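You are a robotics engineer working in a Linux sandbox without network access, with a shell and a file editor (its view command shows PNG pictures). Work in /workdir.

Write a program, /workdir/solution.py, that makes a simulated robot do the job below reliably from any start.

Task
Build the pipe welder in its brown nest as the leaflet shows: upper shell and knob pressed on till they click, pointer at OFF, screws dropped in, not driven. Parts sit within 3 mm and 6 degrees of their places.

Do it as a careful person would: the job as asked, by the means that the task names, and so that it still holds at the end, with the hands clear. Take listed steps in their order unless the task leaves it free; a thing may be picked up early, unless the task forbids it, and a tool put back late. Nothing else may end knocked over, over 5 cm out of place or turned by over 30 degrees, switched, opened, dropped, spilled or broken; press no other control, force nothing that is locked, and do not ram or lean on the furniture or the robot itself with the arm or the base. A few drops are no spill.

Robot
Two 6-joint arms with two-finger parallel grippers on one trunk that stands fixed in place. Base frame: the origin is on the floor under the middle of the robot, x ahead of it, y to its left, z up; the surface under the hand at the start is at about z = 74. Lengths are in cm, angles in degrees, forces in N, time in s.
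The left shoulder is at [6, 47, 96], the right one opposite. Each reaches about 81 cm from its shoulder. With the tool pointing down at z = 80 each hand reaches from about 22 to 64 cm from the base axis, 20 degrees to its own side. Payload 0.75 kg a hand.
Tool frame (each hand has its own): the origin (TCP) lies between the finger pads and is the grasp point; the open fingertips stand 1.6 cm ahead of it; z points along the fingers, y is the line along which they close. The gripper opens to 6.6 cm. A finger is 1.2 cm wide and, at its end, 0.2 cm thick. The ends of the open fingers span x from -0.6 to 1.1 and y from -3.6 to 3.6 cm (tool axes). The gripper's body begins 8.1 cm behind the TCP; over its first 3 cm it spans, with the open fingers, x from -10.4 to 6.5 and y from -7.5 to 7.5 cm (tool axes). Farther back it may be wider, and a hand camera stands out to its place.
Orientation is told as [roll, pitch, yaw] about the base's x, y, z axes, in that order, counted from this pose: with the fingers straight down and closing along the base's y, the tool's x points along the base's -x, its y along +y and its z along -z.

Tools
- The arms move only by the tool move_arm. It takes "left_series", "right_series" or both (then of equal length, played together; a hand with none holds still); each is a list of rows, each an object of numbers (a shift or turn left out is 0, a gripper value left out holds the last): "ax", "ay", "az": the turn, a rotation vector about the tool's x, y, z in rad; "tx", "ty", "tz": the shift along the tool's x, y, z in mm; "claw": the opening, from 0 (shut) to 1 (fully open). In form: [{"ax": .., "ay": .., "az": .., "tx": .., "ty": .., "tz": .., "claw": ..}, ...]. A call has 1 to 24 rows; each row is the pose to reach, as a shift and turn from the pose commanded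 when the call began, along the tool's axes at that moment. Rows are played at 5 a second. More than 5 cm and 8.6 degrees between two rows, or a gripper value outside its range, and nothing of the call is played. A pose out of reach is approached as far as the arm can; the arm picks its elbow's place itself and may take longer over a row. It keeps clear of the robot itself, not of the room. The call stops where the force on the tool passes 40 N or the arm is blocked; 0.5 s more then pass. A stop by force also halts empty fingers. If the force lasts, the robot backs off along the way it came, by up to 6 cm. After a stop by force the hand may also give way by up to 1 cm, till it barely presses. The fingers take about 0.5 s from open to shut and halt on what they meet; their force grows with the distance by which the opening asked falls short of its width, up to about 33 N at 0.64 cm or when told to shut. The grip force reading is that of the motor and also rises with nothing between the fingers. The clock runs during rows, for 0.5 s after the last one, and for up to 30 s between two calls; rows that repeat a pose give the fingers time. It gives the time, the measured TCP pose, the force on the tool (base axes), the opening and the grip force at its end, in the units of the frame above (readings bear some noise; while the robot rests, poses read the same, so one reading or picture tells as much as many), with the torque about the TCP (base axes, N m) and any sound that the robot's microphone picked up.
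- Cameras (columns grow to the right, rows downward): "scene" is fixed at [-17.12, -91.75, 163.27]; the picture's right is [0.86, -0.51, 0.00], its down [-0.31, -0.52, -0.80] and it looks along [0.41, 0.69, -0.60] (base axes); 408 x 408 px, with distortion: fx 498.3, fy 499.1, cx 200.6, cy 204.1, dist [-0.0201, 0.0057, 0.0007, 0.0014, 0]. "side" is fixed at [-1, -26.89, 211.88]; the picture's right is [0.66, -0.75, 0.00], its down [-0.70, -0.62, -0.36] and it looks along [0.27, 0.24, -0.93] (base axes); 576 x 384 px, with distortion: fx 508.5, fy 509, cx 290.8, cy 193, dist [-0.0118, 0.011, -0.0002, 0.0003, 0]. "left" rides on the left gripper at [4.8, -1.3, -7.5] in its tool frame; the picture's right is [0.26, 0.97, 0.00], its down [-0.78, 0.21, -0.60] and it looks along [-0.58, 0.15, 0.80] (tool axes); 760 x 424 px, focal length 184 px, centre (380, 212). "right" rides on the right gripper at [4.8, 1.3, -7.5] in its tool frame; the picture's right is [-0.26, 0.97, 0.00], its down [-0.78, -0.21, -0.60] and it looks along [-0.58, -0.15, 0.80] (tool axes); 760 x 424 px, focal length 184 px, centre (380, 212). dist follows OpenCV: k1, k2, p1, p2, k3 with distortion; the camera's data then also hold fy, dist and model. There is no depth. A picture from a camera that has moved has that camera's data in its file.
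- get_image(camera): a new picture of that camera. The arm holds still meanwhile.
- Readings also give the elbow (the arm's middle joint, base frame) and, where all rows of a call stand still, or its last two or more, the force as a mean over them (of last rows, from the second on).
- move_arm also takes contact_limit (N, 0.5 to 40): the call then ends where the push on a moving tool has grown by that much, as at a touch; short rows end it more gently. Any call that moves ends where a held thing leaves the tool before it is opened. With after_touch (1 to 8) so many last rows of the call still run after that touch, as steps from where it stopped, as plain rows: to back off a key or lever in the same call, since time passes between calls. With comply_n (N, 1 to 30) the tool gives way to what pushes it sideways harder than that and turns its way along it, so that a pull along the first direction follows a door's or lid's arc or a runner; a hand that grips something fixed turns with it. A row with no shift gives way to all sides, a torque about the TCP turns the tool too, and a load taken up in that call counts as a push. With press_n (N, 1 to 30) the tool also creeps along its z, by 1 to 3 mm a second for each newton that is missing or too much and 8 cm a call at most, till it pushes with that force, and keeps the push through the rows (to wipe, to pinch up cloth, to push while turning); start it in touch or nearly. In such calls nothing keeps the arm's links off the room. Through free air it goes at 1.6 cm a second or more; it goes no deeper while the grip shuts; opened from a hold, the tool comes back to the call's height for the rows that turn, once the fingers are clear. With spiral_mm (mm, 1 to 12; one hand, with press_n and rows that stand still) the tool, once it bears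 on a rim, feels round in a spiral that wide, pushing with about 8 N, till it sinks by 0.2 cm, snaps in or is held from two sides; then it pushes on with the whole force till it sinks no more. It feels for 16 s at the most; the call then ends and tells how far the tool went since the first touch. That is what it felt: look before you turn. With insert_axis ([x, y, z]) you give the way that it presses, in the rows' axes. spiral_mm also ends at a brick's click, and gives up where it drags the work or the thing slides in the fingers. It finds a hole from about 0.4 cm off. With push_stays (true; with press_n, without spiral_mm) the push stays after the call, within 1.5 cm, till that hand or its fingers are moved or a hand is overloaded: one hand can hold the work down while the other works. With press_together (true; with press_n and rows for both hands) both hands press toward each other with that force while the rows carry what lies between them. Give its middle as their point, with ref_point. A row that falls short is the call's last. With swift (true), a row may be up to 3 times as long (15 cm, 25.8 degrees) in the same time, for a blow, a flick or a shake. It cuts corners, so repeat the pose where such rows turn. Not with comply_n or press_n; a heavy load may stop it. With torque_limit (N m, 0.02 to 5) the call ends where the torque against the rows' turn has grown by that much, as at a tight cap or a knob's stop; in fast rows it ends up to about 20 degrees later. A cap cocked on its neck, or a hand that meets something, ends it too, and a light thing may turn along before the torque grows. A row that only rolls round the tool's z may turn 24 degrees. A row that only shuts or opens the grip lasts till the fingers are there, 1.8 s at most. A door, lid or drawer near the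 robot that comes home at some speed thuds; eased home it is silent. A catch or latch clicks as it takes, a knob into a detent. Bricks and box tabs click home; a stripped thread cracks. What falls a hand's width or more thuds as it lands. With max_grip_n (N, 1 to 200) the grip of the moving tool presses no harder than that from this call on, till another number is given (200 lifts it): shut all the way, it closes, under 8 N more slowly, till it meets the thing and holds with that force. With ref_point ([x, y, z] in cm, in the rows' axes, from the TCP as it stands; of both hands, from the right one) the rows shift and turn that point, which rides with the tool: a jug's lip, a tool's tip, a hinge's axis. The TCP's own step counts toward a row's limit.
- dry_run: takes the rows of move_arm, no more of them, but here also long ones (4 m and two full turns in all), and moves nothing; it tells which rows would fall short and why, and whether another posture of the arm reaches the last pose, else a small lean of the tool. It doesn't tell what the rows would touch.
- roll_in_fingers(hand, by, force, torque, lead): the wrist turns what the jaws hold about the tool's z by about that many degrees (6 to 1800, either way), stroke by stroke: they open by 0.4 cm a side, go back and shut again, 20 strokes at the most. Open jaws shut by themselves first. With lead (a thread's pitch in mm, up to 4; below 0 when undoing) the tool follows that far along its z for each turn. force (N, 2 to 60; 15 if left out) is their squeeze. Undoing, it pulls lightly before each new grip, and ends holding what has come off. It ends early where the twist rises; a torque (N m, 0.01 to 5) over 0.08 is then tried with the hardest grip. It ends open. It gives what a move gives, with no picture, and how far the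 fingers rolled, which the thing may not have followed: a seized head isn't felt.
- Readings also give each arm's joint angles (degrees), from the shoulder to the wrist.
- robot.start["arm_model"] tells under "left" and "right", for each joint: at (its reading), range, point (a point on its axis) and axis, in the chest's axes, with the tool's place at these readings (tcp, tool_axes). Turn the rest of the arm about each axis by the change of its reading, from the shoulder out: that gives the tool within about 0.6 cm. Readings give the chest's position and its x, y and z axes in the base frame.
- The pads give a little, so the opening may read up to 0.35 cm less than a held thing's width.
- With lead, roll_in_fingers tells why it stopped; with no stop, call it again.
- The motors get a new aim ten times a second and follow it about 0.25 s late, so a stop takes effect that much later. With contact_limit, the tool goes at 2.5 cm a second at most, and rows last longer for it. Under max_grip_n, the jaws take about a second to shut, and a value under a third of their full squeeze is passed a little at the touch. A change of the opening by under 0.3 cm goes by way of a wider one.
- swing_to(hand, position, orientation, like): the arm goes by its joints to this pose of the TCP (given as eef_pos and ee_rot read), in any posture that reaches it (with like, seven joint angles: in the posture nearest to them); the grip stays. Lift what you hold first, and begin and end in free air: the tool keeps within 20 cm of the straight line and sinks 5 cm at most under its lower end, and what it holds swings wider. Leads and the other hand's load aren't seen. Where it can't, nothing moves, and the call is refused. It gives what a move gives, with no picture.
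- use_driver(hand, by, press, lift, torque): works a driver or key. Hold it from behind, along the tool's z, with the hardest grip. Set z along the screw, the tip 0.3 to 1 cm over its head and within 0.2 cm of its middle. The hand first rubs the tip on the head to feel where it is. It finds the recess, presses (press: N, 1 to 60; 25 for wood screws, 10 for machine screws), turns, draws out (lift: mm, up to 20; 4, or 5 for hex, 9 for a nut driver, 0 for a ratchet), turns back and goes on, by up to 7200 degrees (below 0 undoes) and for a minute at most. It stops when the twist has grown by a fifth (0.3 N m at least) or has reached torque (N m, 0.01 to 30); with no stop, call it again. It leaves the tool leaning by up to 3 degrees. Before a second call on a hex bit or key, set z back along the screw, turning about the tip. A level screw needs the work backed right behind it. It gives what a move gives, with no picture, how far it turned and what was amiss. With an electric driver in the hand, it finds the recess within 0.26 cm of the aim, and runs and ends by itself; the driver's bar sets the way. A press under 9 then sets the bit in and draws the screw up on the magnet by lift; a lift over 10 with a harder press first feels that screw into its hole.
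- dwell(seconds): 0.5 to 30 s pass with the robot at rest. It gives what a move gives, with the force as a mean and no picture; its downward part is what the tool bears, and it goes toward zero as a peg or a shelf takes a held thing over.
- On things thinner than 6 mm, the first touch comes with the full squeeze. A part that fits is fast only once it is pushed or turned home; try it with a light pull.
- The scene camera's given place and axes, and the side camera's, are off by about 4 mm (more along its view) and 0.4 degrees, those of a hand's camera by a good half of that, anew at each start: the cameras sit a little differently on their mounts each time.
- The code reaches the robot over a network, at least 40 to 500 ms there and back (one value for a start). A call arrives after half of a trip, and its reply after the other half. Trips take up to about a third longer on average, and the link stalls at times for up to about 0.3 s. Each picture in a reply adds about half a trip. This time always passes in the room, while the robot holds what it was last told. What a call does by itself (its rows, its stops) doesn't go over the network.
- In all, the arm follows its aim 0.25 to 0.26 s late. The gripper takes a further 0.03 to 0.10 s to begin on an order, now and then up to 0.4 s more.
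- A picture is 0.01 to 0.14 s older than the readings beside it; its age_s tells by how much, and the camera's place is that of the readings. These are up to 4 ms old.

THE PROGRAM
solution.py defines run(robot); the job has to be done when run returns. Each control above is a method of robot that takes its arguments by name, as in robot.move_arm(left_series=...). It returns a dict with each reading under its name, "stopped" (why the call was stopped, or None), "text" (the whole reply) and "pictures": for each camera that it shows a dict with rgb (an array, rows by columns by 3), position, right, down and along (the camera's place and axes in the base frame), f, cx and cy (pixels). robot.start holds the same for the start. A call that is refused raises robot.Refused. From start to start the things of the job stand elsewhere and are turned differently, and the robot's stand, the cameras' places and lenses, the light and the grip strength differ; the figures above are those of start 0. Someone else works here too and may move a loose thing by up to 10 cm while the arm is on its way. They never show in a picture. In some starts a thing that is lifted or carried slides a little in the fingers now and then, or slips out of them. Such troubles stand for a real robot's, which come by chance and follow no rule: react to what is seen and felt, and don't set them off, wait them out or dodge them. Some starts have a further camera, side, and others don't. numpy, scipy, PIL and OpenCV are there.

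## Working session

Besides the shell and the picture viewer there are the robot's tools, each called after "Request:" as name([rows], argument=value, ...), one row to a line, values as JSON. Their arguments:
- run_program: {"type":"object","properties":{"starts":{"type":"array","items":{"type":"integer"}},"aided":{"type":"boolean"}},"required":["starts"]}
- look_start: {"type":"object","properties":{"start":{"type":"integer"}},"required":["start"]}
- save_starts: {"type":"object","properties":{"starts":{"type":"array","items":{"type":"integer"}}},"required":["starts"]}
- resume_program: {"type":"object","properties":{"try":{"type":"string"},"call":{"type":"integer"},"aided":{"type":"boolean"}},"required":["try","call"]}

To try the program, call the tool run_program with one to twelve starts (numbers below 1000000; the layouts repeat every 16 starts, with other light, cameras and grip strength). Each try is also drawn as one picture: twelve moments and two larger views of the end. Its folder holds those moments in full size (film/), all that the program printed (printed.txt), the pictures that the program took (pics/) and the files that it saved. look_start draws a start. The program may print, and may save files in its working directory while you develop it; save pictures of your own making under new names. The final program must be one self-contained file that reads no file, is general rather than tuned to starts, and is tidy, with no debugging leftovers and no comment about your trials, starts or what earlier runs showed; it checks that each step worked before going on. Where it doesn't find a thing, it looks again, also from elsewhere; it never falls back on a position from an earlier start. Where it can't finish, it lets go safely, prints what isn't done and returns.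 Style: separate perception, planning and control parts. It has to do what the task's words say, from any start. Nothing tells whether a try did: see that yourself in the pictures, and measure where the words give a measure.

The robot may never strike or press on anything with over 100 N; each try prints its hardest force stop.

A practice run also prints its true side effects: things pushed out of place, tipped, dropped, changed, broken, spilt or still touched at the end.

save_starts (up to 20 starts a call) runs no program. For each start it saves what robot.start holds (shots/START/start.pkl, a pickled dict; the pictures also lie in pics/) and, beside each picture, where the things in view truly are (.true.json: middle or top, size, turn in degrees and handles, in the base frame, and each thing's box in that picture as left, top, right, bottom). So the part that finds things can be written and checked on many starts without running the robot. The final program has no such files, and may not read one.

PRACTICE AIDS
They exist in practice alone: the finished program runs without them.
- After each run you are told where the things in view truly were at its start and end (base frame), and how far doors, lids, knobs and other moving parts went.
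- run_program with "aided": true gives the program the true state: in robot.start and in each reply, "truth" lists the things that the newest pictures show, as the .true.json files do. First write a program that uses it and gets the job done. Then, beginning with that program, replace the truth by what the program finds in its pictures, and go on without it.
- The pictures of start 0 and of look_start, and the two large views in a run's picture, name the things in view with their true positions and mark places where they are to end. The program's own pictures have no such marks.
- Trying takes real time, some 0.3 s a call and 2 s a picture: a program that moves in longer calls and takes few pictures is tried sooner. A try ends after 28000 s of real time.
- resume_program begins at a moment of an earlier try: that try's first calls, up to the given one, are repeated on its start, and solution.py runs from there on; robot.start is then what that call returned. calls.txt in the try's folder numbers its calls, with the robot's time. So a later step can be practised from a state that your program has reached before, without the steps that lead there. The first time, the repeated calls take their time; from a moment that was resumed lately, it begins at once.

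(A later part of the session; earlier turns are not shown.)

```bash
cd /workdir; cat dev/lib.py dev/fits.py dev/t_plan.py
```

```text
"""exec all src modules into one namespace"""
import os
os.environ.setdefault('OPENBLAS_NUM_THREADS','1')
import re,glob,pickle,sys,time,json
for _f in sorted(glob.glob('/workdir/src/*.py')): exec(compile(open(_f).read(),_f,'exec'),globals())
np.set_printoptions(precision=3,suppress=True,linewidth=200)
def tile(ims,w):
    ims=list(ims)
    while len(ims)%w: ims.append(ims[0]*0)
    return np.vstack([np.hstack(ims[i:i+w]) for i in range(0,len(ims),w)])
def label(im,t,y=16): return cv2.putText(np.ascontiguousarray(im),str(t),(4,y),0,.5,(255,0,255),1,cv2.LINE_AA)
def save(im,f='a'): cv2.imwrite(f'/workdir/v/{f}.png',np.ascontiguousarray(im[...,::-1]))
def Kmat(v): return np.array([[v.focal[0],0,v.centre[0]],[0,v.focal[1],v.centre[1]],[0,0,1]])
def ortho(v,frame,x0,x1,y0,y1,z,S,grid=True):
    """plane z of frame; image right = +x, up = +y"""
    o=apply(frame,[x0,y1,z]); H=Kmat(v)@v.camera[:3,:3].T@np.c_[frame[:3,0]/S,-frame[:3,1]/S,o-v.eye]
    im=cv2.warpPerspective(v.rgb,H,(int((x1-x0)*S),int((y1-y0)*S)),flags=cv2.INTER_CUBIC|cv2.WARP_INVERSE_MAP)
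    return gridded(im,x0,x1,y0,y1,S) if grid else im
def gridded(im,x0,x1,y0,y1,S):
    im=np.ascontiguousarray(im)
    for x in range(int(np.ceil(x0)),int(x1)+1):
        cv2.putText(im,str(x),(int((x-x0)*S)-5,12),0,.4,(255,0,255),1)
        for y in range(int(np.ceil(y0)),int(y1)+1): cv2.drawMarker(im,(int(round((x-x0)*S)),int(round((y1-y)*S))),(0,0,255),0,5)
    for y in range(int(np.ceil(y0)),int(y1)+1): cv2.putText(im,str(y),(0,int((y1-y)*S)+4),0,.4,(255,0,255),1)
    return im
def crop(v,c,half,n,pts=(),gamma=1.0):
    """virtual camera aimed at c; pts = list of (world points, colour)"""
    a=np.asarray(c)-v.eye; D=length(a); a=a/D; r=unit(-v.camera[:3,0]+a*(a@v.camera[:3,0])); d=np.cross(a,r); f=n/2*D/half
    K=np.array([[f,0,n/2],[0,f,n/2],[0,0,1]]); B=np.c_[r,d,a]
    im=cv2.warpPerspective(v.rgb,Kmat(v)@v.camera[:3,:3].T@B@np.linalg.inv(K),(n,n),flags=cv2.INTER_CUBIC|cv2.WARP_INVERSE_MAP)
    if gamma!=1: im=(255*(im/255.)**gamma).astype(np.uint8)
    for P,col in pts:
        if not len(P): continue
        u=(np.asarray(P)-v.eye)@B@K.T; u=u[:,:2]/u[:,2:]
        for x,y in u:
            if 0<=x<n and 0<=y<n: cv2.circle(im,(int(x*16),int(y*16)),12,col,-1,cv2.LINE_AA,4)
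    return im
def edgepts(v,solid,place,others=None,spacing=1.5): return apply(place,Outline(v,solid,place,others,spacing).points)
def overlay(v,items,s=2):
    im=cv2.resize(v.rgb,None,fx=s,fy=s,interpolation=cv2.INTER_CUBIC)
    for P,col in items:
        if len(P):
            for x,y in (v.project(P)+.5)*s-.5:
                if abs(x)<5000 and abs(y)<5000: cv2.circle(im,(int(x*16),int(y*16)),10,col,-1,cv2.LINE_AA,4)
    return im[::-1,::-1].copy()
def truth(s):
    T={}
    for f in glob.glob(f'/workdir/shots/{s%16}/pics/*.true.json'):
        for t in json.load(open(f))['things']: T[t['name']]=t
    return T
def goff(s): return np.array(truth(s)['mica shield']['centre'])-[58.4,-33,76]
def startof(s): return pickle.load(open(f'/workdir/shots/{s}/start.pkl','rb'))
def rot_rpy(rpy): return Rotation.from_euler('xyz',rpy,degrees=True).as_matrix()@np.diag([-1.,1,-1])
def tool_of(r,h): return pose(r[h+'_eef_pos'],rot_rpy(r[h+'_ee_rot']))
def data012(s): return pickle.load(open(f'/workdir/runs/012_start{s}/data.pkl','rb'))
def zoom(im,x0,x1,y0,y1,S,gamma=1.,step=10):
    """raw pixel crop with tick labels"""
    c=cv2.resize(im[y0:y1,x0:x1],None,fx=S,fy=S,interpolation=cv2.INTER_CUBIC)
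    c=np.ascontiguousarray((255*(c/255.)**gamma).astype(np.uint8))
    for x in range(-(-x0//step)*step,x1,step):
        cv2.putText(c,str(x),(int((x-x0+.5)*S)-10,10),0,.35,(255,0,255),1)
        for y in range(-(-y0//step)*step,y1,step): cv2.circle(c,(int((x-x0+.5)*S),int((y-y0+.5)*S)),1,(255,0,255),-1)
    for y in range(-(-y0//step)*step,y1,step): cv2.putText(c,str(y),(0,int((y-y0+.5)*S)+4),0,.35,(255,0,255),1)
    return c
def mask_fingers(v,cam,gap,grow=3):
    t=View({'rgb':v.rgb,'f':v.focal[0],'cx':380,'cy':212,'right':[1,0,0],'down':[0,1,0],'along':[0,0,1],'position':[0,0,0]},cam)
    m=np.zeros(v.rgb.shape[:2],np.uint8)
    for q in t.project(fingers(gap).faces): cv2.fillConvexPoly(m,np.rint(q*8).astype(np.int32),1,8,3)
    m[362:]=1; v.hidden=cv2.dilate(m,np.ones((2*grow+1,2*grow+1),np.uint8))
def handeye(shots,h):
    """shots = [(pic,reading)] -> nominal, corrected camera-in-tool"""
    from fitter import Group,bundle
    cam=[inverse(tool_of(r,h))@View(p).camera for p,r in shots]
    c=pose(np.median([k[:3,3] for k in cam],0),nearest_rotation(sum(k[:3,:3] for k in cam))); items=[]
    for p,r in shots:
        gap=round(r[h+'_finger_gap'],2)
        if gap<.5: continue
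        v=View(p,shifted(c,-c[:3,3])); v.hidden[335:]=1; items.append((v,gap))
    g=Group(pose(),belief([.2,.2,.45],.15,c),items)
    bundle(lambda P,a:fingers(a).at(*-c[:3,3]),{},[],[g],(25,18,12,8,4,2),6.,rim=True,verbose=False)
    return c,inverse(g.place@pose(-c[:3,3]))@shifted(c,-c[:3,3])
def station_pose(s): return flat_pose(*(goff(s)+[44.2,2,74]),-90)
def views(s,name=None):
    T,res=pickle.load(open(f'/tmp/views{s}.pkl','rb')); return [v for n,h,v in res if name is None or n.startswith(name)]
def showfit(v,fit,s=1):
    p=apply(fit.place,fit.outline.points); return label(overlay(v,[(p[fit.weights<.4],(255,0,0)),(p[fit.weights>=.4],(0,0,255))],s),'%.2f %d'%(fit.support,fit.count))
def best_views(V,c,n,maxd=30,elev=(0,90)):
    L=[]
    for v in V:
        d=np.asarray(c)-v.eye; e=np.degrees(np.arcsin(-unit(d)[2]))
        if v.local(c)[2]>2 and v.usable(v.project(c)+np.array([[0,0],[12,0],[-12,0],[0,12],[0,-12]])).all() and length(d)<maxd and elev[0]<=e<=elev[1]: L.append((length(d)*unit(v.local(c))[2],v))
    L.sort(key=lambda x:x[0]); return [v for _,v in L[:n]]
def scan_truth(s):
    T=pickle.load(open(f'/tmp/views{s}.pkl','rb'))[0]; return T if isinstance(T,dict) else {t['name']:t for t in T}
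def part_pose(s,name):
    t=truth(s)[name]; return flat_pose(t['centre'][0],t['centre'][1],t['foot_top_z'][0],t['yaw'])
def median_ortho(V,F,x0,x1,y0,y1,z,S,minel=40):
    acc=0;W=0
    xs,ys=np.meshgrid(x0+np.arange(int((x1-x0)*S))/S,y1-np.arange(int((y1-y0)*S))/S); P=apply(F,np.stack([xs,ys,0*xs+z],-1))
    for v in V:
        px=v.project(P); d=P-v.eye; D=np.linalg.norm(d,axis=-1); el=-d[...,2]/D
        w=(v.usable(px)&(v.local(P)[...,2]>1))*(el**2/D*10)**8
        im=cv2.remap(v.rgb,px.astype(np.float32),None,cv2.INTER_CUBIC).astype(float); acc=acc+im*w[...,None]; W=W+w
    return gridded((acc/np.maximum(W,1e-30)[...,None]).clip(0,255).astype(np.uint8),x0,x1,y0,y1,S)
def true_place(t,name):
    """pose from a truth entry (tilt direction unknown -> flat)"""
    k=KINDS[name]; p=flat_pose(*t['centre'],t['yaw'])
    return p@pose([0,0,-t['size'][2]/2])
def true_scene(s):
    sc=Scene(station_pose(s)); T=truth(s)
    for n in KINDS:
        if n in T and KINDS[n].home is None: sc.places[n]=true_place(T[n],n)
    if 'leaflet' in T: t=T['leaflet']; sc.leaflet=flat_pose(*t['centre'][:2],74,t['yaw'])@pose([0,-9.65,0])
    return sc
class FakeRobot:
    def __init__(s,k): s.start=startof(k)
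LOG={'f':None,'n':0,'robot':None,'pics':True}
def _fmt(a):
    if isinstance(a,np.ndarray):
        if a.shape==(6,): return '[%s|%s]'%(' '.join('%.1f'%(10*x) for x in a[:3]),' '.join('%.1f'%np.degrees(x) for x in a[3:]))
        return '['+' '.join('%.2f'%x for x in a.ravel())+']'
    return '%.2f'%a if isinstance(a,float) else str(a)
def note(*a,view=None,fit=None):
    if LOG['f'] is None: LOG['f']=open('log.txt','w')
    tag=''
    if fit is not None and fit.count and LOG['pics']:
        LOG['n']+=1; tag='#%d'%LOG['n']; p=apply(fit.place,fit.outline.points); c=(p.min(0)+p.max(0))/2
        im=crop(view,c,max(2.2,length(p.max(0)-p.min(0))*.6),360,[(p[fit.weights<.4],(255,0,0)),(p[fit.weights>=.4],(0,255,255))],.8)
        os.makedirs('fits',exist_ok=True); cv2.imwrite('fits/%03d.jpg'%LOG['n'],label(im,tag+' '+' '.join(map(_fmt,a[:3])))[...,::-1])
    print('%d c%d'%(LOG.get('clock',0),LOG.get('calls',0)),*map(_fmt,a),tag,file=LOG['f'],flush=True)
class Spy:
    """robot wrapper that keeps the clock and the truth"""
    def __init__(s,r): s.r=r; s.start=r.start; s.Refused=r.Refused; s.truth={}; s.all=[]
    def __getattr__(s,k):
        f=getattr(s.r,k)
        def g(*a,**kw):
            o=f(*a,**kw); LOG['calls']=LOG.get('calls',0)+1; LOG['clock']=o.get('clock',LOG.get('clock',0))
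            if o.get('truth'):
                t=o['truth']; s.all=t['things'] if isinstance(t,dict) else t; s.truth={x['name']:x for x in s.all}
            if o.get('stopped'): note('STOPPED',o['stopped'])
            for l in o.get('text','').split('\n'):
                if 'sound' in l or 'hear' in l or 'microph' in l: note('SOUND',l,[k for k in o if not k.startswith(('left','right'))])
            return o
        return g
def said(arm): return ' / '.join(l for l in arm.reply['text'].split('\n') if not l.startswith(('left_','right_','clock','chest','left joints','right joints')))
def dev_start(robot):
    s=int(re.findall(r'start(\d+)',os.getcwd())[-1]); R=Spy(robot); dev_fill(R,s); w=Worker(R); w.scene=true_scene(s)
    for a in w.arms:
        note('mount',a.camera.learn_mount(R.start['pictures'][a.side],a.gap)); w.use(a)
        x=-6 if a.side=='left' else 10
        for (px,py),d,sp,g in (((x,0),25,0,6.6),((x,-2),20,50,4),((x*2,0),17,-50,2.5),((x,2),16,100 if a.side=='left' else -100,1.5)):
            a.travel(w.aim_camera(a,apply(w.scene.station,[px,py,1]),d,sp),g); w.look(a)
    return s,R,w

def dev_truth(R,w,n):
    t=R.truth.get(n) or (min((x for x in R.all if x['name']=='shell screw'),key=lambda x:length(x['centre']-w.scene.middle(n)),default=None) if n[:5]=='screw' else None)
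    if t: note('TRUTH',n,apply(inverse(w.scene.seat(n)),t['centre'])-KINDS[n].middle,'yaw',round(wrap(t['yaw']-yaw_of(w.scene.seat(n)))),'tilt',t['tilt'],t['foot_top_z'])

def dev_fill(R,s):
    """a resumed run's start lacks pictures and arm model"""
    R.start=st=dict(R.start); st['pictures']=dict(st.get('pictures') or {})
    for h in ('left','right'):
        if h not in st['pictures']: st['pictures'][h]=R.get_image(camera=h)['pictures'][h]
    for k in ('arm_model','chest position'):
        if k not in st: st[k]=startof(s%16)[k]
from lib import *
# fits.py run_start n1 n2 ...  (or several run:n)
ims=[];r=None
for a in sys.argv[1:]:
    if '_' in a: r=a.replace('_','_start'); continue
    for n in (range(int(a.split('-')[0]),int(a.split('-')[1])+1) if '-' in a else [int(a)]):
        f='/workdir/runs/%s/fits/%03d.jpg'%(r,n)
        if os.path.exists(f): ims.append(label(cv2.imread(f)[...,::-1],r,350))
save(tile(ims,min(5,len(ims))))
from lib import *
for s in map(int,sys.argv[1:]):
    sc=true_scene(s); R=FakeRobot(s); arms=[Arm(R,h) for h in('left','right')]; o=[]; t0=time.time()
    for n in KINDS:
        if n not in sc.places: o.append(n[:6]+':?'); continue
        t=time.time(); d=n[:4]+n[-1]*(n[0:2]=='sc')+':'
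        for k in range(3):
            m=Planner(sc,arms,n).next_move()
            if m is None: d+='NONE'; break
            d+='%s%d/%d(%.0f)'%(m.arm.side[0],m.grasp.rank,m.grasp.lean,m.cost); sc.places[n]=m.goal
            if m.to_seat: break
            d+='>%s>'%apply(inverse(sc.station),m.goal[:3,3])[:2].round().astype(int)
        sc.places[n]=sc.seat(n); sc.seated.append(n); o.append(d+('[%.0fs]'%(time.time()-t) if time.time()-t>1.5 else ''))
    print(s,' '.join(o),'%.0fs'%(time.time()-t0))
```

```bash
cd /workdir; grep -v ' look ' runs/020_start8/log.txt | sed -n '118,260p' | cut -c1-220; cat runs/020_start8/printed.txt | tail -30
```

```text
1067 c182 PLAN screw 1 right 0 8 True 
1071 c184 rest screw 1 0.47 34 [0.0 0.1 0.0|-0.1 0.0 0.0] #48
1076 c187 grip screw 1 [-0.03 0.03 0.01] 0.44 33.40 
1078 c188 STOPPED stopped in row 7 (right hand): the held thing left the tool; the commanded pose is now the measured one 
1078 c189 held screw 1 0.81 10 [-0.0 0.0 0.0|-0.0 0.0 0.0] #49
1081 c191 held screw 1 0.09 7 [-2.5 0.0 0.2|-0.0 -7.0 0.0] #50
1081 c191 shell 0.51 59 [0.5 -0.1 -0.1|-0.0 -0.0 0.8] #51
1089 c196 TRY screw 1 IN (-0.4 0.4 1.3 F2) land (-0.1 -0.3 -1.9 F2) (0.8 -0.8 -3.5 F2) 
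1089 c197 held screw 1 0.10 8 [-0.1 0.0 -0.0|-0.0 -0.1 -0.0] #52
1089 c197 in (0.8 -0.7 -3.5 F2) 0.61 
1091 c198 down (0.6 -0.9 -15.7 F2) 
1091 c198 RESULT screw 1 True 
1095 c202 rest screw 1 0.22 29 [-0.2 -0.2 -0.0|0.0 -0.0 -0.0] #53
1095 c202 TRUTH screw 1 [-3.33 8.65 -2.55] yaw -1 tilt 0 [74.4, 77.1] 
1095 c202 PLAN screw 2 right 0 0 True 
1102 c205 rest screw 2 0.48 34 [0.0 0.0 -0.0|-0.0 0.0 -0.0] #54
1106 c208 grip screw 2 [0.04 -0.01 0.05] 0.00 25.80 
1108 c210 held screw 2 0.04 6 [0.0 -0.0 0.0|0.0 0.0 -0.0] #55
1115 c213 held screw 2 0.07 6 [0.0 -0.0 0.0|0.0 0.0 -0.0] #56
1115 c213 shell 0.64 90 [0.4 0.3 -0.1|-0.0 -0.0 0.7] #57
1122 c218 TRY screw 2 IN (-0.4 -0.7 1.6 F2) land (-0.1 -1.1 -0.1 F2) (-0.4 -1.0 -1.8 F2) sweep (0.8 -1.0 -4.2 F2) 
1122 c219 held screw 2 0.09 6 [-0.1 0.0 -0.0|-0.1 -0.2 0.0] #58
1122 c219 in (0.7 -1.0 -4.1 F2) 0.64 
1124 c220 down (0.5 -0.9 -13.2 F2) 
1125 c221 down (0.4 -1.0 -15.2 F3) 
1125 c221 RESULT screw 2 True 
1129 c225 rest screw 2 0.15 27 [0.0 0.2 0.0|-0.0 0.0 -0.0] #59
1129 c225 TRUTH screw 2 [-2.89 13.39 -2.55] yaw -1 tilt 0 [74.4, 77.1] 
1129 c225 PLAN screw 3 right 0 0 True 
1132 c227 rest screw 3 0.55 35 [0.2 0.0 0.0|-0.0 0.1 0.0] #60
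1139 c231 grip screw 3 [-0.07 0.03 -0.11] 0.46 33.40 
1141 c233 held screw 3 0.37 12 [-0.4 0.0 -0.1|-0.1 -0.5 0.0] #61
1146 c235 held screw 3 0.38 11 [-0.5 0.1 0.0|-0.1 -1.0 -0.0] #62
1146 c235 shell 0.79 41 [0.6 0.5 -0.1|-0.0 0.0 0.6] #63
1152 c238 SOUND heard: snap ['stopped', 'text', 'clock', 'chest position', 'chest axes', 'heard', 'truth', 'pictures'] 
1157 c240 TRY screw 3 no (-0.3 0.7 2.2 F0) land (0.2 0.3 -0.3 F8) sweep (-1.2 0.3 -0.5 F9) raster (0.0 -1.2 -1.1 F6) 
1158 c242 held screw 3 0.27 14 [2.8 -0.3 -0.2|0.6 7.1 -0.0] #64
1158 c242 shell 0.70 52 [0.5 0.4 -0.1|-0.0 -0.0 0.7] #65
1170 c248 TRY screw 3 no (-0.2 -0.7 0.7 F3) land (0.1 -0.9 -1.0 F4) sweep (-0.4 -0.6 -1.1 F7) raster (0.6 0.5 -1.6 F5) 
1171 c250 held screw 3 0.35 10 [-0.4 0.2 0.1|-0.3 -0.9 0.0] #66
1171 c250 shell 0.64 83 [0.4 0.1 -0.1|-0.0 -0.0 0.6] #67
1180 c254 TRY screw 3 IN (-0.4 0.0 1.7 F4) land (-0.5 0.1 -1.8 F9) sweep (0.4 -0.6 -1.9 F9) raster (-2.0 -0.1 -2.4 F10) 
1180 c255 held screw 3 0.32 15 [0.1 -0.0 -0.0|0.1 0.3 -0.0] #68
1180 c255 in (-2.0 0.1 -2.4 F10) 1.05 
1182 c256 down (-4.4 6.8 -4.4 F17) 
1183 c258 held screw 3 0.17 26 [9.8 -0.0 -3.5|0.0 28.3 -0.0] #69
1183 c258 shell 0.85 46 [0.4 0.3 -0.1|-0.0 -0.0 0.6] #70
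1192 c263 TRY screw 3 IN (-0.2 -0.3 3.1 F3) land (0.2 -0.7 -2.0 F2) (0.0 -0.8 -3.4 F2) 
1192 c264 held screw 3 0.21 24 [-0.5 0.0 0.3|-0.1 -1.1 0.0] #71
1192 c264 in (-0.2 -1.4 -3.3 F2) 0.86 
1194 c265 down (-0.7 -1.0 -14.6 F3) 
1194 c265 RESULT screw 3 True 
1198 c269 rest screw 3 0.10 32 [0.7 0.4 -0.0|-0.0 0.1 0.0] #72
1198 c269 TRUTH screw 3 [-1.07 -3.95 -4.05] yaw 173 tilt 86 [73.8, 74.6] 
1198 c269 PLAN screw 4 right 0 0 True 
1204 c271 rest screw 4 0.46 33 [0.2 -0.0 0.0|0.0 0.1 -0.0] #73
1211 c275 grip screw 4 [0.17 0.03 0.08] 0.46 33.20 
1213 c277 held screw 4 0.06 14 [0.0 -0.0 -0.0|0.1 0.1 0.0] #74
1216 c279 held screw 4 0.13 14 [-0.0 -0.0 -0.0|0.0 0.0 0.0] #75
1216 c279 shell 0.36 101 [0.1 0.1 -0.1|-0.0 -0.0 0.7] #76
1227 c285 TRY screw 4 no (0.3 -0.4 1.6 F2) land (0.3 -0.4 -0.4 F7) sweep (-1.1 1.3 -0.4 F9) raster (-0.5 -1.0 -0.6 F9) 
1229 c287 held screw 4 0.14 12 [0.0 -0.0 0.0|0.0 0.0 -0.0] #77
1229 c287 shell 0.28 106 [-0.1 0.0 -0.2|0.0 -0.0 0.7] #78
1239 c292 TRY screw 4 no (0.0 0.7 2.5 F3) land (-0.0 0.6 -0.8 F6) sweep (0.0 0.4 -0.8 F6) raster (0.1 0.4 -1.0 F10) 
1241 c294 held screw 4 0.20 8 [0.3 -0.1 -0.0|0.2 0.5 0.0] #79
1241 c294 shell 0.28 129 [-0.2 -0.0 -0.2|0.0 -0.0 0.7] #80
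1250 c299 TRY screw 4 no (-0.1 0.8 2.4 F3) land (0.5 0.1 -0.4 F2) (0.4 0.1 -0.6 F7) sweep (-1.3 0.9 -0.9 F8) raster (-0.0 1.0 -1.0 F8) 
1251 c301 held screw 4 0.37 16 [5.0 0.2 -0.1|-0.5 15.1 0.0] #81
1251 c301 shell 0.23 151 [-0.3 -0.2 -0.2|0.0 -0.0 0.6] #82
1261 c306 TRY screw 4 IN (0.6 0.0 3.1 F2) land (0.3 0.0 -1.7 F3) (-0.0 0.5 -1.8 F6) sweep (0.3 -0.0 -2.0 F8) raster (-0.1 0.7 -2.6 F11) 
1261 c307 held screw 4 0.46 7 [-5.1 -0.2 0.0|0.4 -14.5 -0.0] #83
1261 c307 in (-3.5 4.3 -1.2 F11) 15.00 
1263 c309 held screw 4 0.41 9 [0.0 -0.0 -0.0|0.0 0.1 0.0] #84
1263 c309 shell 0.37 117 [0.0 0.0 -0.2|0.0 -0.0 0.6] #85
1273 c315 TRY screw 4 IN (-0.0 0.7 0.9 F1) land (0.3 0.1 -1.1 F2) (0.4 -0.1 -1.4 F6) sweep (-1.1 0.6 -2.5 F1) 
1273 c316 held screw 4 0.45 8 [-0.1 -0.0 -0.1|0.0 -0.0 -0.0] #86
1273 c316 in (-1.2 0.7 -2.5 F1) 0.64 
1275 c317 down (-1.2 0.5 -13.3 F3) 
1276 c318 down (-1.3 0.3 -15.3 F2) 
1276 c318 RESULT screw 4 True 
1279 c322 rest screw 4 0.44 28 [-0.0 0.2 0.0|-0.0 -0.0 -0.0] #87
1279 c322 TRUTH screw 4 [-0.02 -0.02 -0.04] yaw 12 tilt 0 [76.9, 79.5] 
1279 c322 PLAN screw 5 right 0 0 True 
1283 c324 rest screw 5 0.41 32 [0.2 -0.1 0.0|0.0 0.1 -0.0] #88
1288 c327 grip screw 5 [-0.02 0.08 -0.04] 0.46 32.70 
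1290 c329 held screw 5 0.18 11 [-0.3 0.0 -0.1|-0.0 -0.3 0.0] #89
1292 c331 held screw 5 0.32 11 [-0.0 0.0 -0.0|-0.0 -0.0 0.0] #90
1292 c331 shell 0.45 127 [0.3 -0.5 -0.2|0.0 -0.0 0.8] #91
1300 c336 TRY screw 5 IN (0.5 -0.3 1.4 F2) land (0.6 -1.8 -2.0 F2) (-0.4 -0.8 -2.9 F2) 
1300 c337 held screw 5 0.26 11 [-0.2 -0.0 -0.1|0.0 -0.3 0.0] #92
1300 c337 in (-0.5 -0.6 -2.9 F2) 0.49 
1302 c338 down (-0.7 -0.4 -14.5 F2) 
1302 c338 RESULT screw 5 True 
1306 c342 rest screw 5 0.45 26 [-0.1 -0.2 -0.0|0.0 -0.0 0.0] #93
1306 c342 TRUTH screw 5 [-0.08 -0.15 -0.04] yaw 5 tilt 0 [76.9, 79.6] 
```

```bash
cd /workdir/dev; python fits.py 020_8 48 49 60 61 62 63 64 66 69 72 73 74 77 84 86 87 88 89 92 93; ls ../runs/020_start8 ../runs/020_start8/film
```

```text
../runs/020_start8:
calls.txt
film
film.png
fits
log.txt
pics
printed.txt
solution.py

../runs/020_start8/film:
00_796s.png
01_840s.png
02_884s.png
03_932s.png
04_982s.png
05_1037s.png
06_1037s.png
07_1092s.png
08_1151s.png
09_1211s.png
10_1275s.png
11_1310s.png
```

View /workdir/v/a.png

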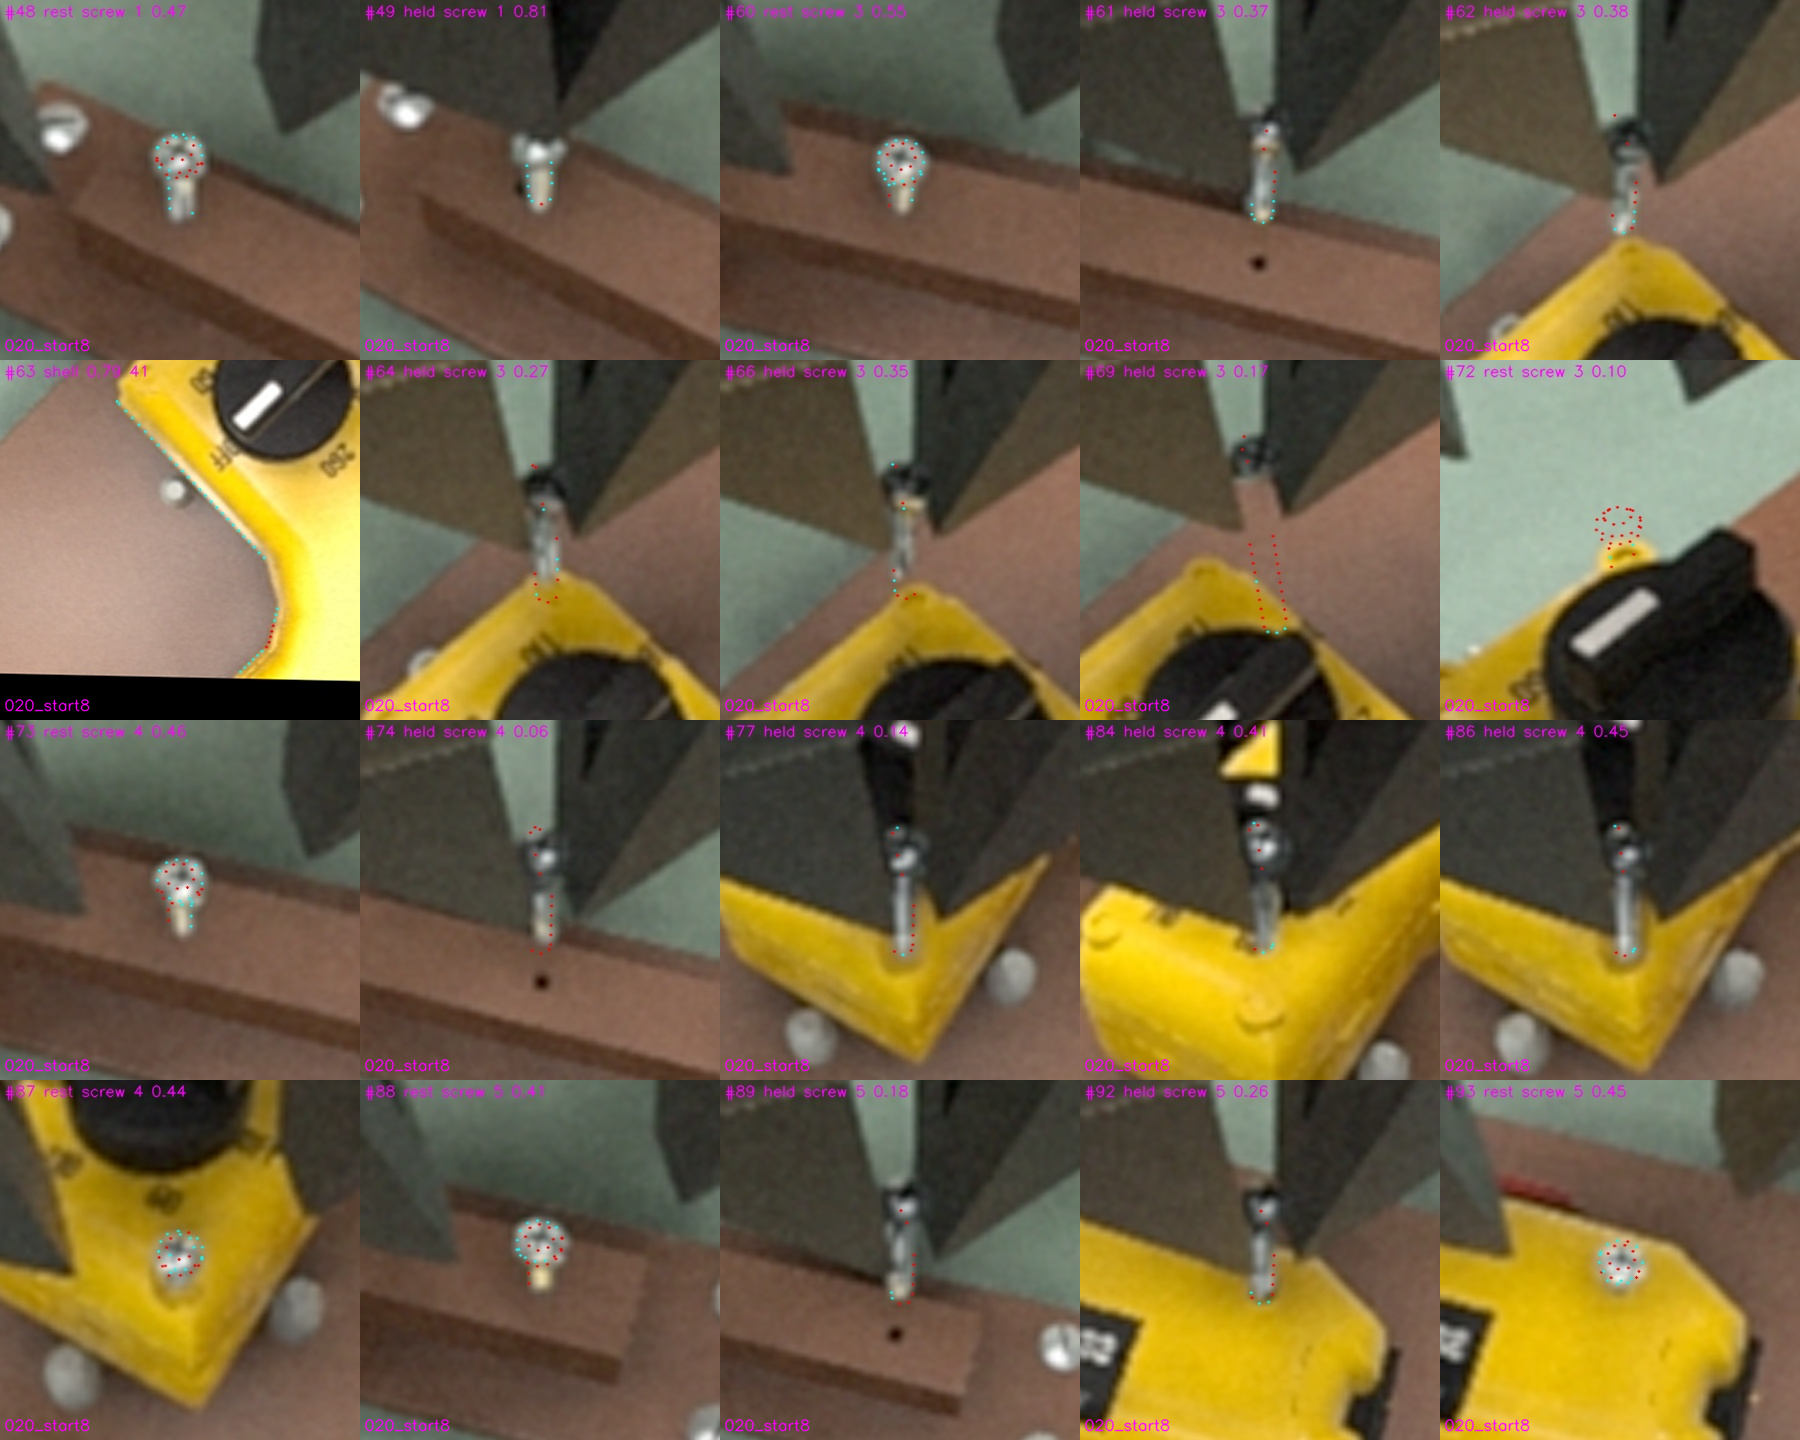

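```bash
cd /workdir/dev; grep -n -E 'c(18[2-9]|19[0-9]|20[0-9]|21[0-3]) ' ../runs/020_start8/log.txt | grep look; sed -n '183,212p' ../runs/020_start8/calls.txt | cut -c1-160; ls ../runs/020_start8/pics | sed -n '95,135p' | tr '\n' ' '; python fits.py 020_8 48 49 50 54 55 56 60
```

```text
158:1067 c182 look right 0.52 809 [-0.4 0.0 0.1|-0.0 0.0 0.0] 
162:1071 c184 look right 0.60 904 [-0.0 -0.1 -0.2|-0.0 -0.0 -0.0] 
166:1078 c189 look right 0.58 909 [-0.2 -0.1 -0.2|-0.0 0.0 -0.0] 
168:1081 c191 look right 0.69 600 [-0.0 -0.2 0.1|-0.0 -0.0 -0.0] 
172:1089 c197 look right 0.63 550 [0.1 -0.3 0.2|-0.0 -0.0 -0.0] 
177:1095 c202 look right 0.67 546 [0.1 -0.1 0.0|-0.0 -0.0 -0.0] 
181:1102 c205 look right 0.59 786 [-0.0 -0.1 -0.2|0.0 -0.0 0.0] 
184:1108 c210 look right 0.59 446 [0.1 -0.1 -0.1|-0.0 -0.0 0.0] 
186:1115 c213 look right 0.64 628 [0.3 -0.2 0.1|-0.0 -0.0 -0.0] 
183 292.9 s move_arm
184 294.7 s move_arm
185 296.1 s move_arm
186 297.1 s move_arm
187 298.6 s move_arm
188 301.6 s move_arm
189 303.0 s move_arm
190 303.1 s get_image
191 305.0 s move_arm
192 306.8 s move_arm
193 308.6 s move_arm
194 310.2 s move_arm
195 311.8 s move_arm
196 314.8 s move_arm
197 316.3 s move_arm
198 318.1 s move_arm
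199 319.9 s move_arm
200 321.7 s move_arm
201 323.1 s move_arm
202 324.7 s move_arm
203 327.7 s move_arm
204 329.1 s move_arm
205 329.1 s get_image
206 331.1 s move_arm
207 332.8 s move_arm
208 334.6 s move_arm
209 336.2 s move_arm
210 337.8 s move_arm
211 340.8 s move_arm
212 342.2 s move_arm
756_right.json 756_right.png 762_right.json 762_right.png 768_right.json 768_right.png 771_right.json 771_right.png 776_right.json 776_right.png 779_right.json 779_right.png 785_right.json 785_right.png 791_right.json 791_right.png 793_right.json 793_right.png 799_right.json 799_right.png 801_right.json 801_right.png 809_right.json 809_right.png 817_right.json 817_right.png 822_right.json 822_right.png 825_right.json 825_right.png 831_right.json 831_right.png 836_right.json 836_right.png 838_right.json 838_right.png 845_right.json 845_right.png 847_right.json 847_right.png 855_right.json 
```

View /workdir/v/a.png

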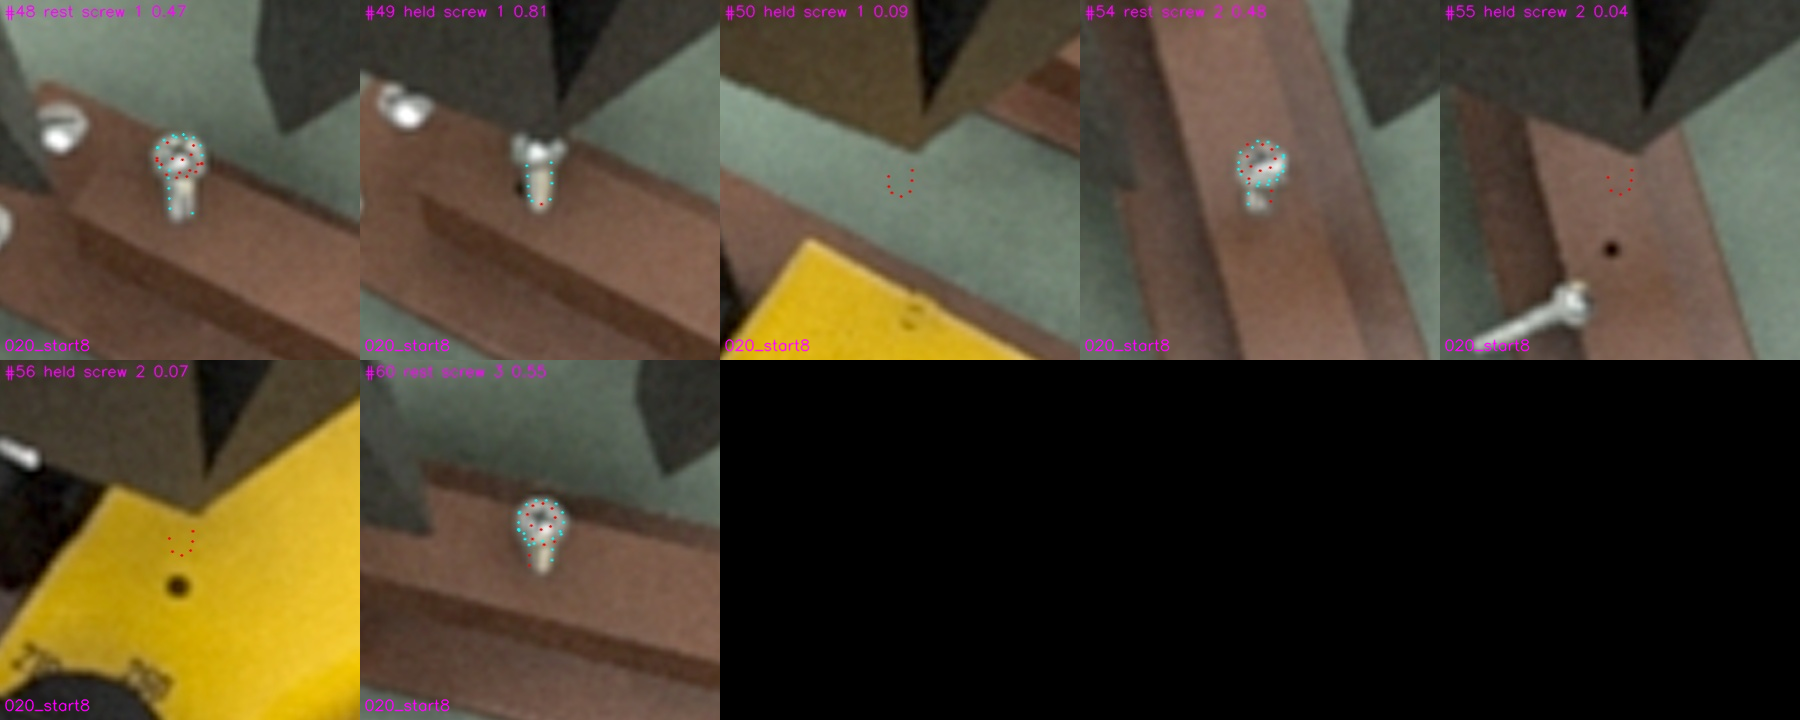

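```bash
cd /workdir; grep -h ' grip ' runs/018_start*/log.txt runs/020_start8/log.txt | sed -E 's/^[0-9]+ c[0-9]+ grip //' | sort | awk '{print}' | sed -E 's/\[[^]]*\]//' | awk '{k=$1" "$2; a[k]=a[k]" "$(NF-1)"/"$NF} END{for(k in a) print k, a[k]}'; grep -v ' look ' runs/020_start8/log.txt | sed -n '1,60p' | cut -c1-200
```

```text
terminal block  1.48/27.60 1.48/33.20 1.48/31.40 1.47/32.30
blue capacitor  1.69/33.20 1.69/27.80 1.68/33.10 0.69/31.40
screw 1  0.44/33.40
dial thermostat  0.46/33.00 0.46/28.10 0.46/33.30 0.45/30.80
screw 2  0.00/25.80
lamp keeper  1.08/33.50 1.08/27.50 1.08/32.80 1.11/30.80
shaft bush  1.27/32.80 1.22/27.80 1.25/31.00 1.22/32.70
screw 3  0.46/33.40
mica shield  0.08/32.60 0.08/30.90 0.10/27.90 0.07/32.60
upper shell  3.50/33.10
screw 4  0.46/33.20
screw 5  0.46/32.70
pointer knob  0.48/32.80
mains inlet  1.79/30.50 1.38/32.90 1.37/33.50 1.39/27.70
rocker switch  1.99/27.50 1.81/30.70 1.82/32.40 1.79/27.90 1.84/33.10
red indicator  0.30/33.20 0.29/30.50 0.32/28.00 0.30/33.00
heater unit  5.45/32.90
lower shell  3.50/32.60 4.31/33.20 3.50/27.70 3.50/32.80 4.27/31.00 4.31/28.30 3.50/33.30
green indicator  0.30/32.50 0.29/31.40 0.30/27.90 0.29/32.80
0 c2 mount 0.40 
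817 c11 mount 0.44 
836 c21 PLAN heater unit left 0 -24 True 
846 c25 rest heater unit 0.27 567 [-0.0 0.1 0.1|0.1 -0.6 -0.1] #1
854 c29 grip heater unit [0.09 -0.07 0.03] 5.45 32.90 
856 c31 held heater unit 0.26 677 [0.6 -0.1 1.3|-0.1 0.9 -0.1] #2
866 c34 held heater unit 0.50 713 [1.3 0.0 -1.8|-0.6 6.4 0.1] #3
866 c34 shell 0.55 290 [0.1 0.3 0.1|-0.0 0.0 0.0] #4
874 c38 TRY heater unit IN (1.0 1.4 6.9 F1) land (0.1 0.5 -2.5 F0) 
874 c39 held heater unit 0.45 740 [1.1 -0.1 1.9|0.3 4.9 0.2] #5
874 c39 in (1.5 0.5 -4.1 F0) 5.99 
876 c41 held heater unit 0.41 718 [-0.6 0.2 -2.9|0.3 -5.3 -0.5] #6
876 c41 shell 0.53 331 [-0.6 0.6 0.1|-0.0 0.0 0.5] #7
884 c45 TRY heater unit IN (-1.6 1.1 8.2 F-0) land (-4.0 -0.1 -4.1 F1) 
884 c46 held heater unit 0.44 740 [0.9 -0.1 2.7|0.2 4.7 -0.0] #8
884 c46 in (-2.4 -0.1 -6.4 F1) 4.58 
885 c48 held heater unit 0.43 742 [0.2 0.0 0.3|-0.0 0.7 -0.0] #9
885 c48 shell 0.56 253 [-0.2 0.7 -0.0|-0.0 0.0 0.5] #10
894 c52 TRY heater unit IN (-8.4 -5.5 20.8 F-0) land (-9.8 -5.9 -4.8 F1) 
894 c53 held heater unit 0.39 740 [0.0 0.0 -0.0|0.0 0.0 0.0] #11
894 c53 in (-9.8 -5.9 -4.7 F1) 1.98 
895 c54 down (-9.4 -6.3 -12.6 F10) 
895 c54 RESULT heater unit True 
900 c58 rest heater unit 0.11 533 [-0.4 0.0 0.0|-0.1 -0.0 0.3] #12
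900 c58 TRUTH heater unit [-0.94 -0.55 0.08] yaw 1 tilt 0 [75.1, 78.6] 
900 c58 PLAN upper shell right 0 0 True 
909 c61 rest upper shell 0.47 355 [0.6 -0.7 -0.2|0.2 0.3 0.6] #13
913 c63 grip upper shell [-0.02 -0.00 0.08] 3.50 33.10 
915 c65 held upper shell 0.58 313 [0.1 -0.1 0.2|-0.1 -0.2 -0.1] #14
919 c67 held upper shell 0.64 313 [0.0 0.0 -0.4|-0.0 0.1 0.2] #15
919 c67 shell 0.36 43 [-0.3 0.4 -0.0|-0.0 0.0 0.6] #16
923 c70 TRY upper shell IN (-0.5 0.2 0.8 F1) land (-1.3 1.0 -1.6 F1) (-1.2 1.1 -3.1 F1) 
923 c71 held upper shell 0.67 311 [-0.0 -0.0 -0.1|0.2 -0.1 0.0] #17
923 c71 in (-1.1 1.2 -3.0 F1) 0.31 
924 c72 down (-2.1 3.4 -5.7 F8) 
926 c74 held upper shell 0.63 311 [0.3 -0.1 -0.0|0.2 1.4 -0.4] #18
926 c74 shell 0.48 56 [-0.3 0.2 -0.1|-0.0 0.0 0.7] #19
934 c79 TRY upper shell IN (1.3 0.7 1.6 F1) land (0.6 0.2 -2.2 F2) (0.2 0.5 -3.4 F3) 
934 c80 held upper shell 0.68 310 [-0.0 -0.1 -0.0|0.3 0.1 0.2] #20
934 c80 in (0.2 0.6 -3.5 F3) 0.65 
935 c81 down (0.2 1.1 -7.1 F8) 
937 c83 held upper shell 0.65 311 [0.4 -0.0 -0.2|-0.0 2.5 -0.1] #21
937 c83 shell 0.29 41 [-0.3 0.3 -0.1|-0.0 0.0 0.7] #22
945 c88 TRY upper shell IN (-0.6 0.6 1.8 F2) land (-0.3 0.3 -0.9 F2) (-0.1 -0.1 -3.4 F3) 
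945 c89 held upper shell 0.70 310 [-0.0 -0.2 0.0|0.3 0.1 0.1] #23
945 c89 in (-0.1 0.1 -3.4 F3) 0.46 
946 c90 down (-1.1 1.1 -7.1 F8) 
948 c92 held upper shell 0.61 308 [0.3 -0.0 -0.3|-0.0 2.6 -0.1] #24
948 c92 shell 0.20 41 [-0.3 0.2 -0.1|-0.0 0.0 0.7] #25
952 c95 TRY upper shell IN (-0.5 0.5 2.8 F2) land (-0.5 0.0 -2.2 F2) (-0.2 -0.3 -3.5 F4) 
952 c96 held upper shell 0.67 310 [0.1 -0.1 0.0|0.0 0.3 0.1] #26
952 c96 in (-0.1 -0.2 -3.5 F4) 0.68 
954 c97 down (-1.3 1.1 -7.2 F9) 
955 c99 held upper shell 0.60 311 [0.2 -0.0 -0.4|-0.0 2.4 -0.1] #27
955 c99 shell 0.32 56 [-0.3 0.2 -0.1|-0.0 0.0 0.7] #28
967 c105 TRY upper shell IN (0.1 -0.8 2.0 F5) land (-1.0 -0.0 -0.1 F6) sweep (-0.0 -0.3 -1.3 F8) raster (-1.8 -0.4 -2.8 F4) 
967 c106 held upper shell 0.65 312 [-0.2 0.1 -0.4|-0.5 -2.1 -0.0] #29
967 c106 in (-2.0 -0.4 -2.4 F4) 2.50 
969 c107 down (-2.7 0.2 -7.0 F10) 
971 c109 held upper shell 0.57 315 [0.4 -0.0 -0.5|-0.1 4.5 0.0] #30
```

```bash
cd /workdir/dev; df -h /workdir | tail -1; cat ../runs/020_start8/pics/756_right.json | head -c 900; echo; ls ../runs/020_start8/pics/*.png | wc -l; ls ../runs/020_start8/pics/*.png | xargs -n1 basename | tr '\n' ' '; grep -c ' look ' ../runs/020_start8/log.txt; grep ' look ' ../runs/020_start8/log.txt | awk '{printf "%s ", $2}'
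```

```text
/dev/vda        252G  4.6G   77G   6% /
{"position": [39.06, -18.98, 91.37], "right": [-0.5118, 0.8573, 0.0564], "down": [0.5838, 0.2989, 0.7549], "along": [0.6302, 0.4193, -0.6534], "f": 183.9, "cx": 380.0, "cy": 212.0, "age_s": 0.024}
79
561_left.png 562_right.png 565_left.png 567_left.png 569_left.png 571_left.png 575_right.png 577_right.png 579_right.png 581_right.png 586_left.png 592_left.png 595_left.png 600_left.png 602_left.png 608_left.png 610_left.png 615_left.png 620_left.png 623_right.png 627_right.png 629_right.png 633_right.png 636_right.png 643_right.png 646_right.png 652_right.png 655_right.png 659_right.png 662_right.png 669_right.png 672_right.png 676_right.png 679_right.png 683_right.png 686_right.png 692_right.png 698_right.png 711_right.png 713_right.png 719_right.png 722_right.png 728_right.png 734_right.png 747_right.png 749_right.png 754_right.png 756_right.png 762_right.png 768_right.png 771_right.png 776_right.png 779_right.png 785_right.png 791_right.png 793_right.png 799_right.png 801_right.png 809_right.png 817_right.png 822_right.png 825_right.png 831_right.png 836_right.png 838_right.png 845_right.png 847_right.png 855_right.png 862_right.png 869_right.png 875_right.png 877_right.png 884_right.png 891_right.png 893_right.png 898_right.png 900_right.png 906_right.png 911_right.png 77
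c5 c7 c9 c11 c15 c17 c19 c21 c25 c31 c34 c39 c41 c46 c48 c53 c58 c61 c65 c67 c71 c74 c80 c83 c89 c92 c96 c99 c106 c109 c113 c116 c119 c122 c128 c134 c147 c149 c155 c157 c163 c169 c182 c184 c189 c191 c197 c202 c205 c210 c213 c219 c225 c227 c233 c235 c242 c250 c255 c258 c264 c269 c271 c277 c279 c287 c294 c301 c307 c309 c316 c322 c324 c329 c331 c337 c342 
```

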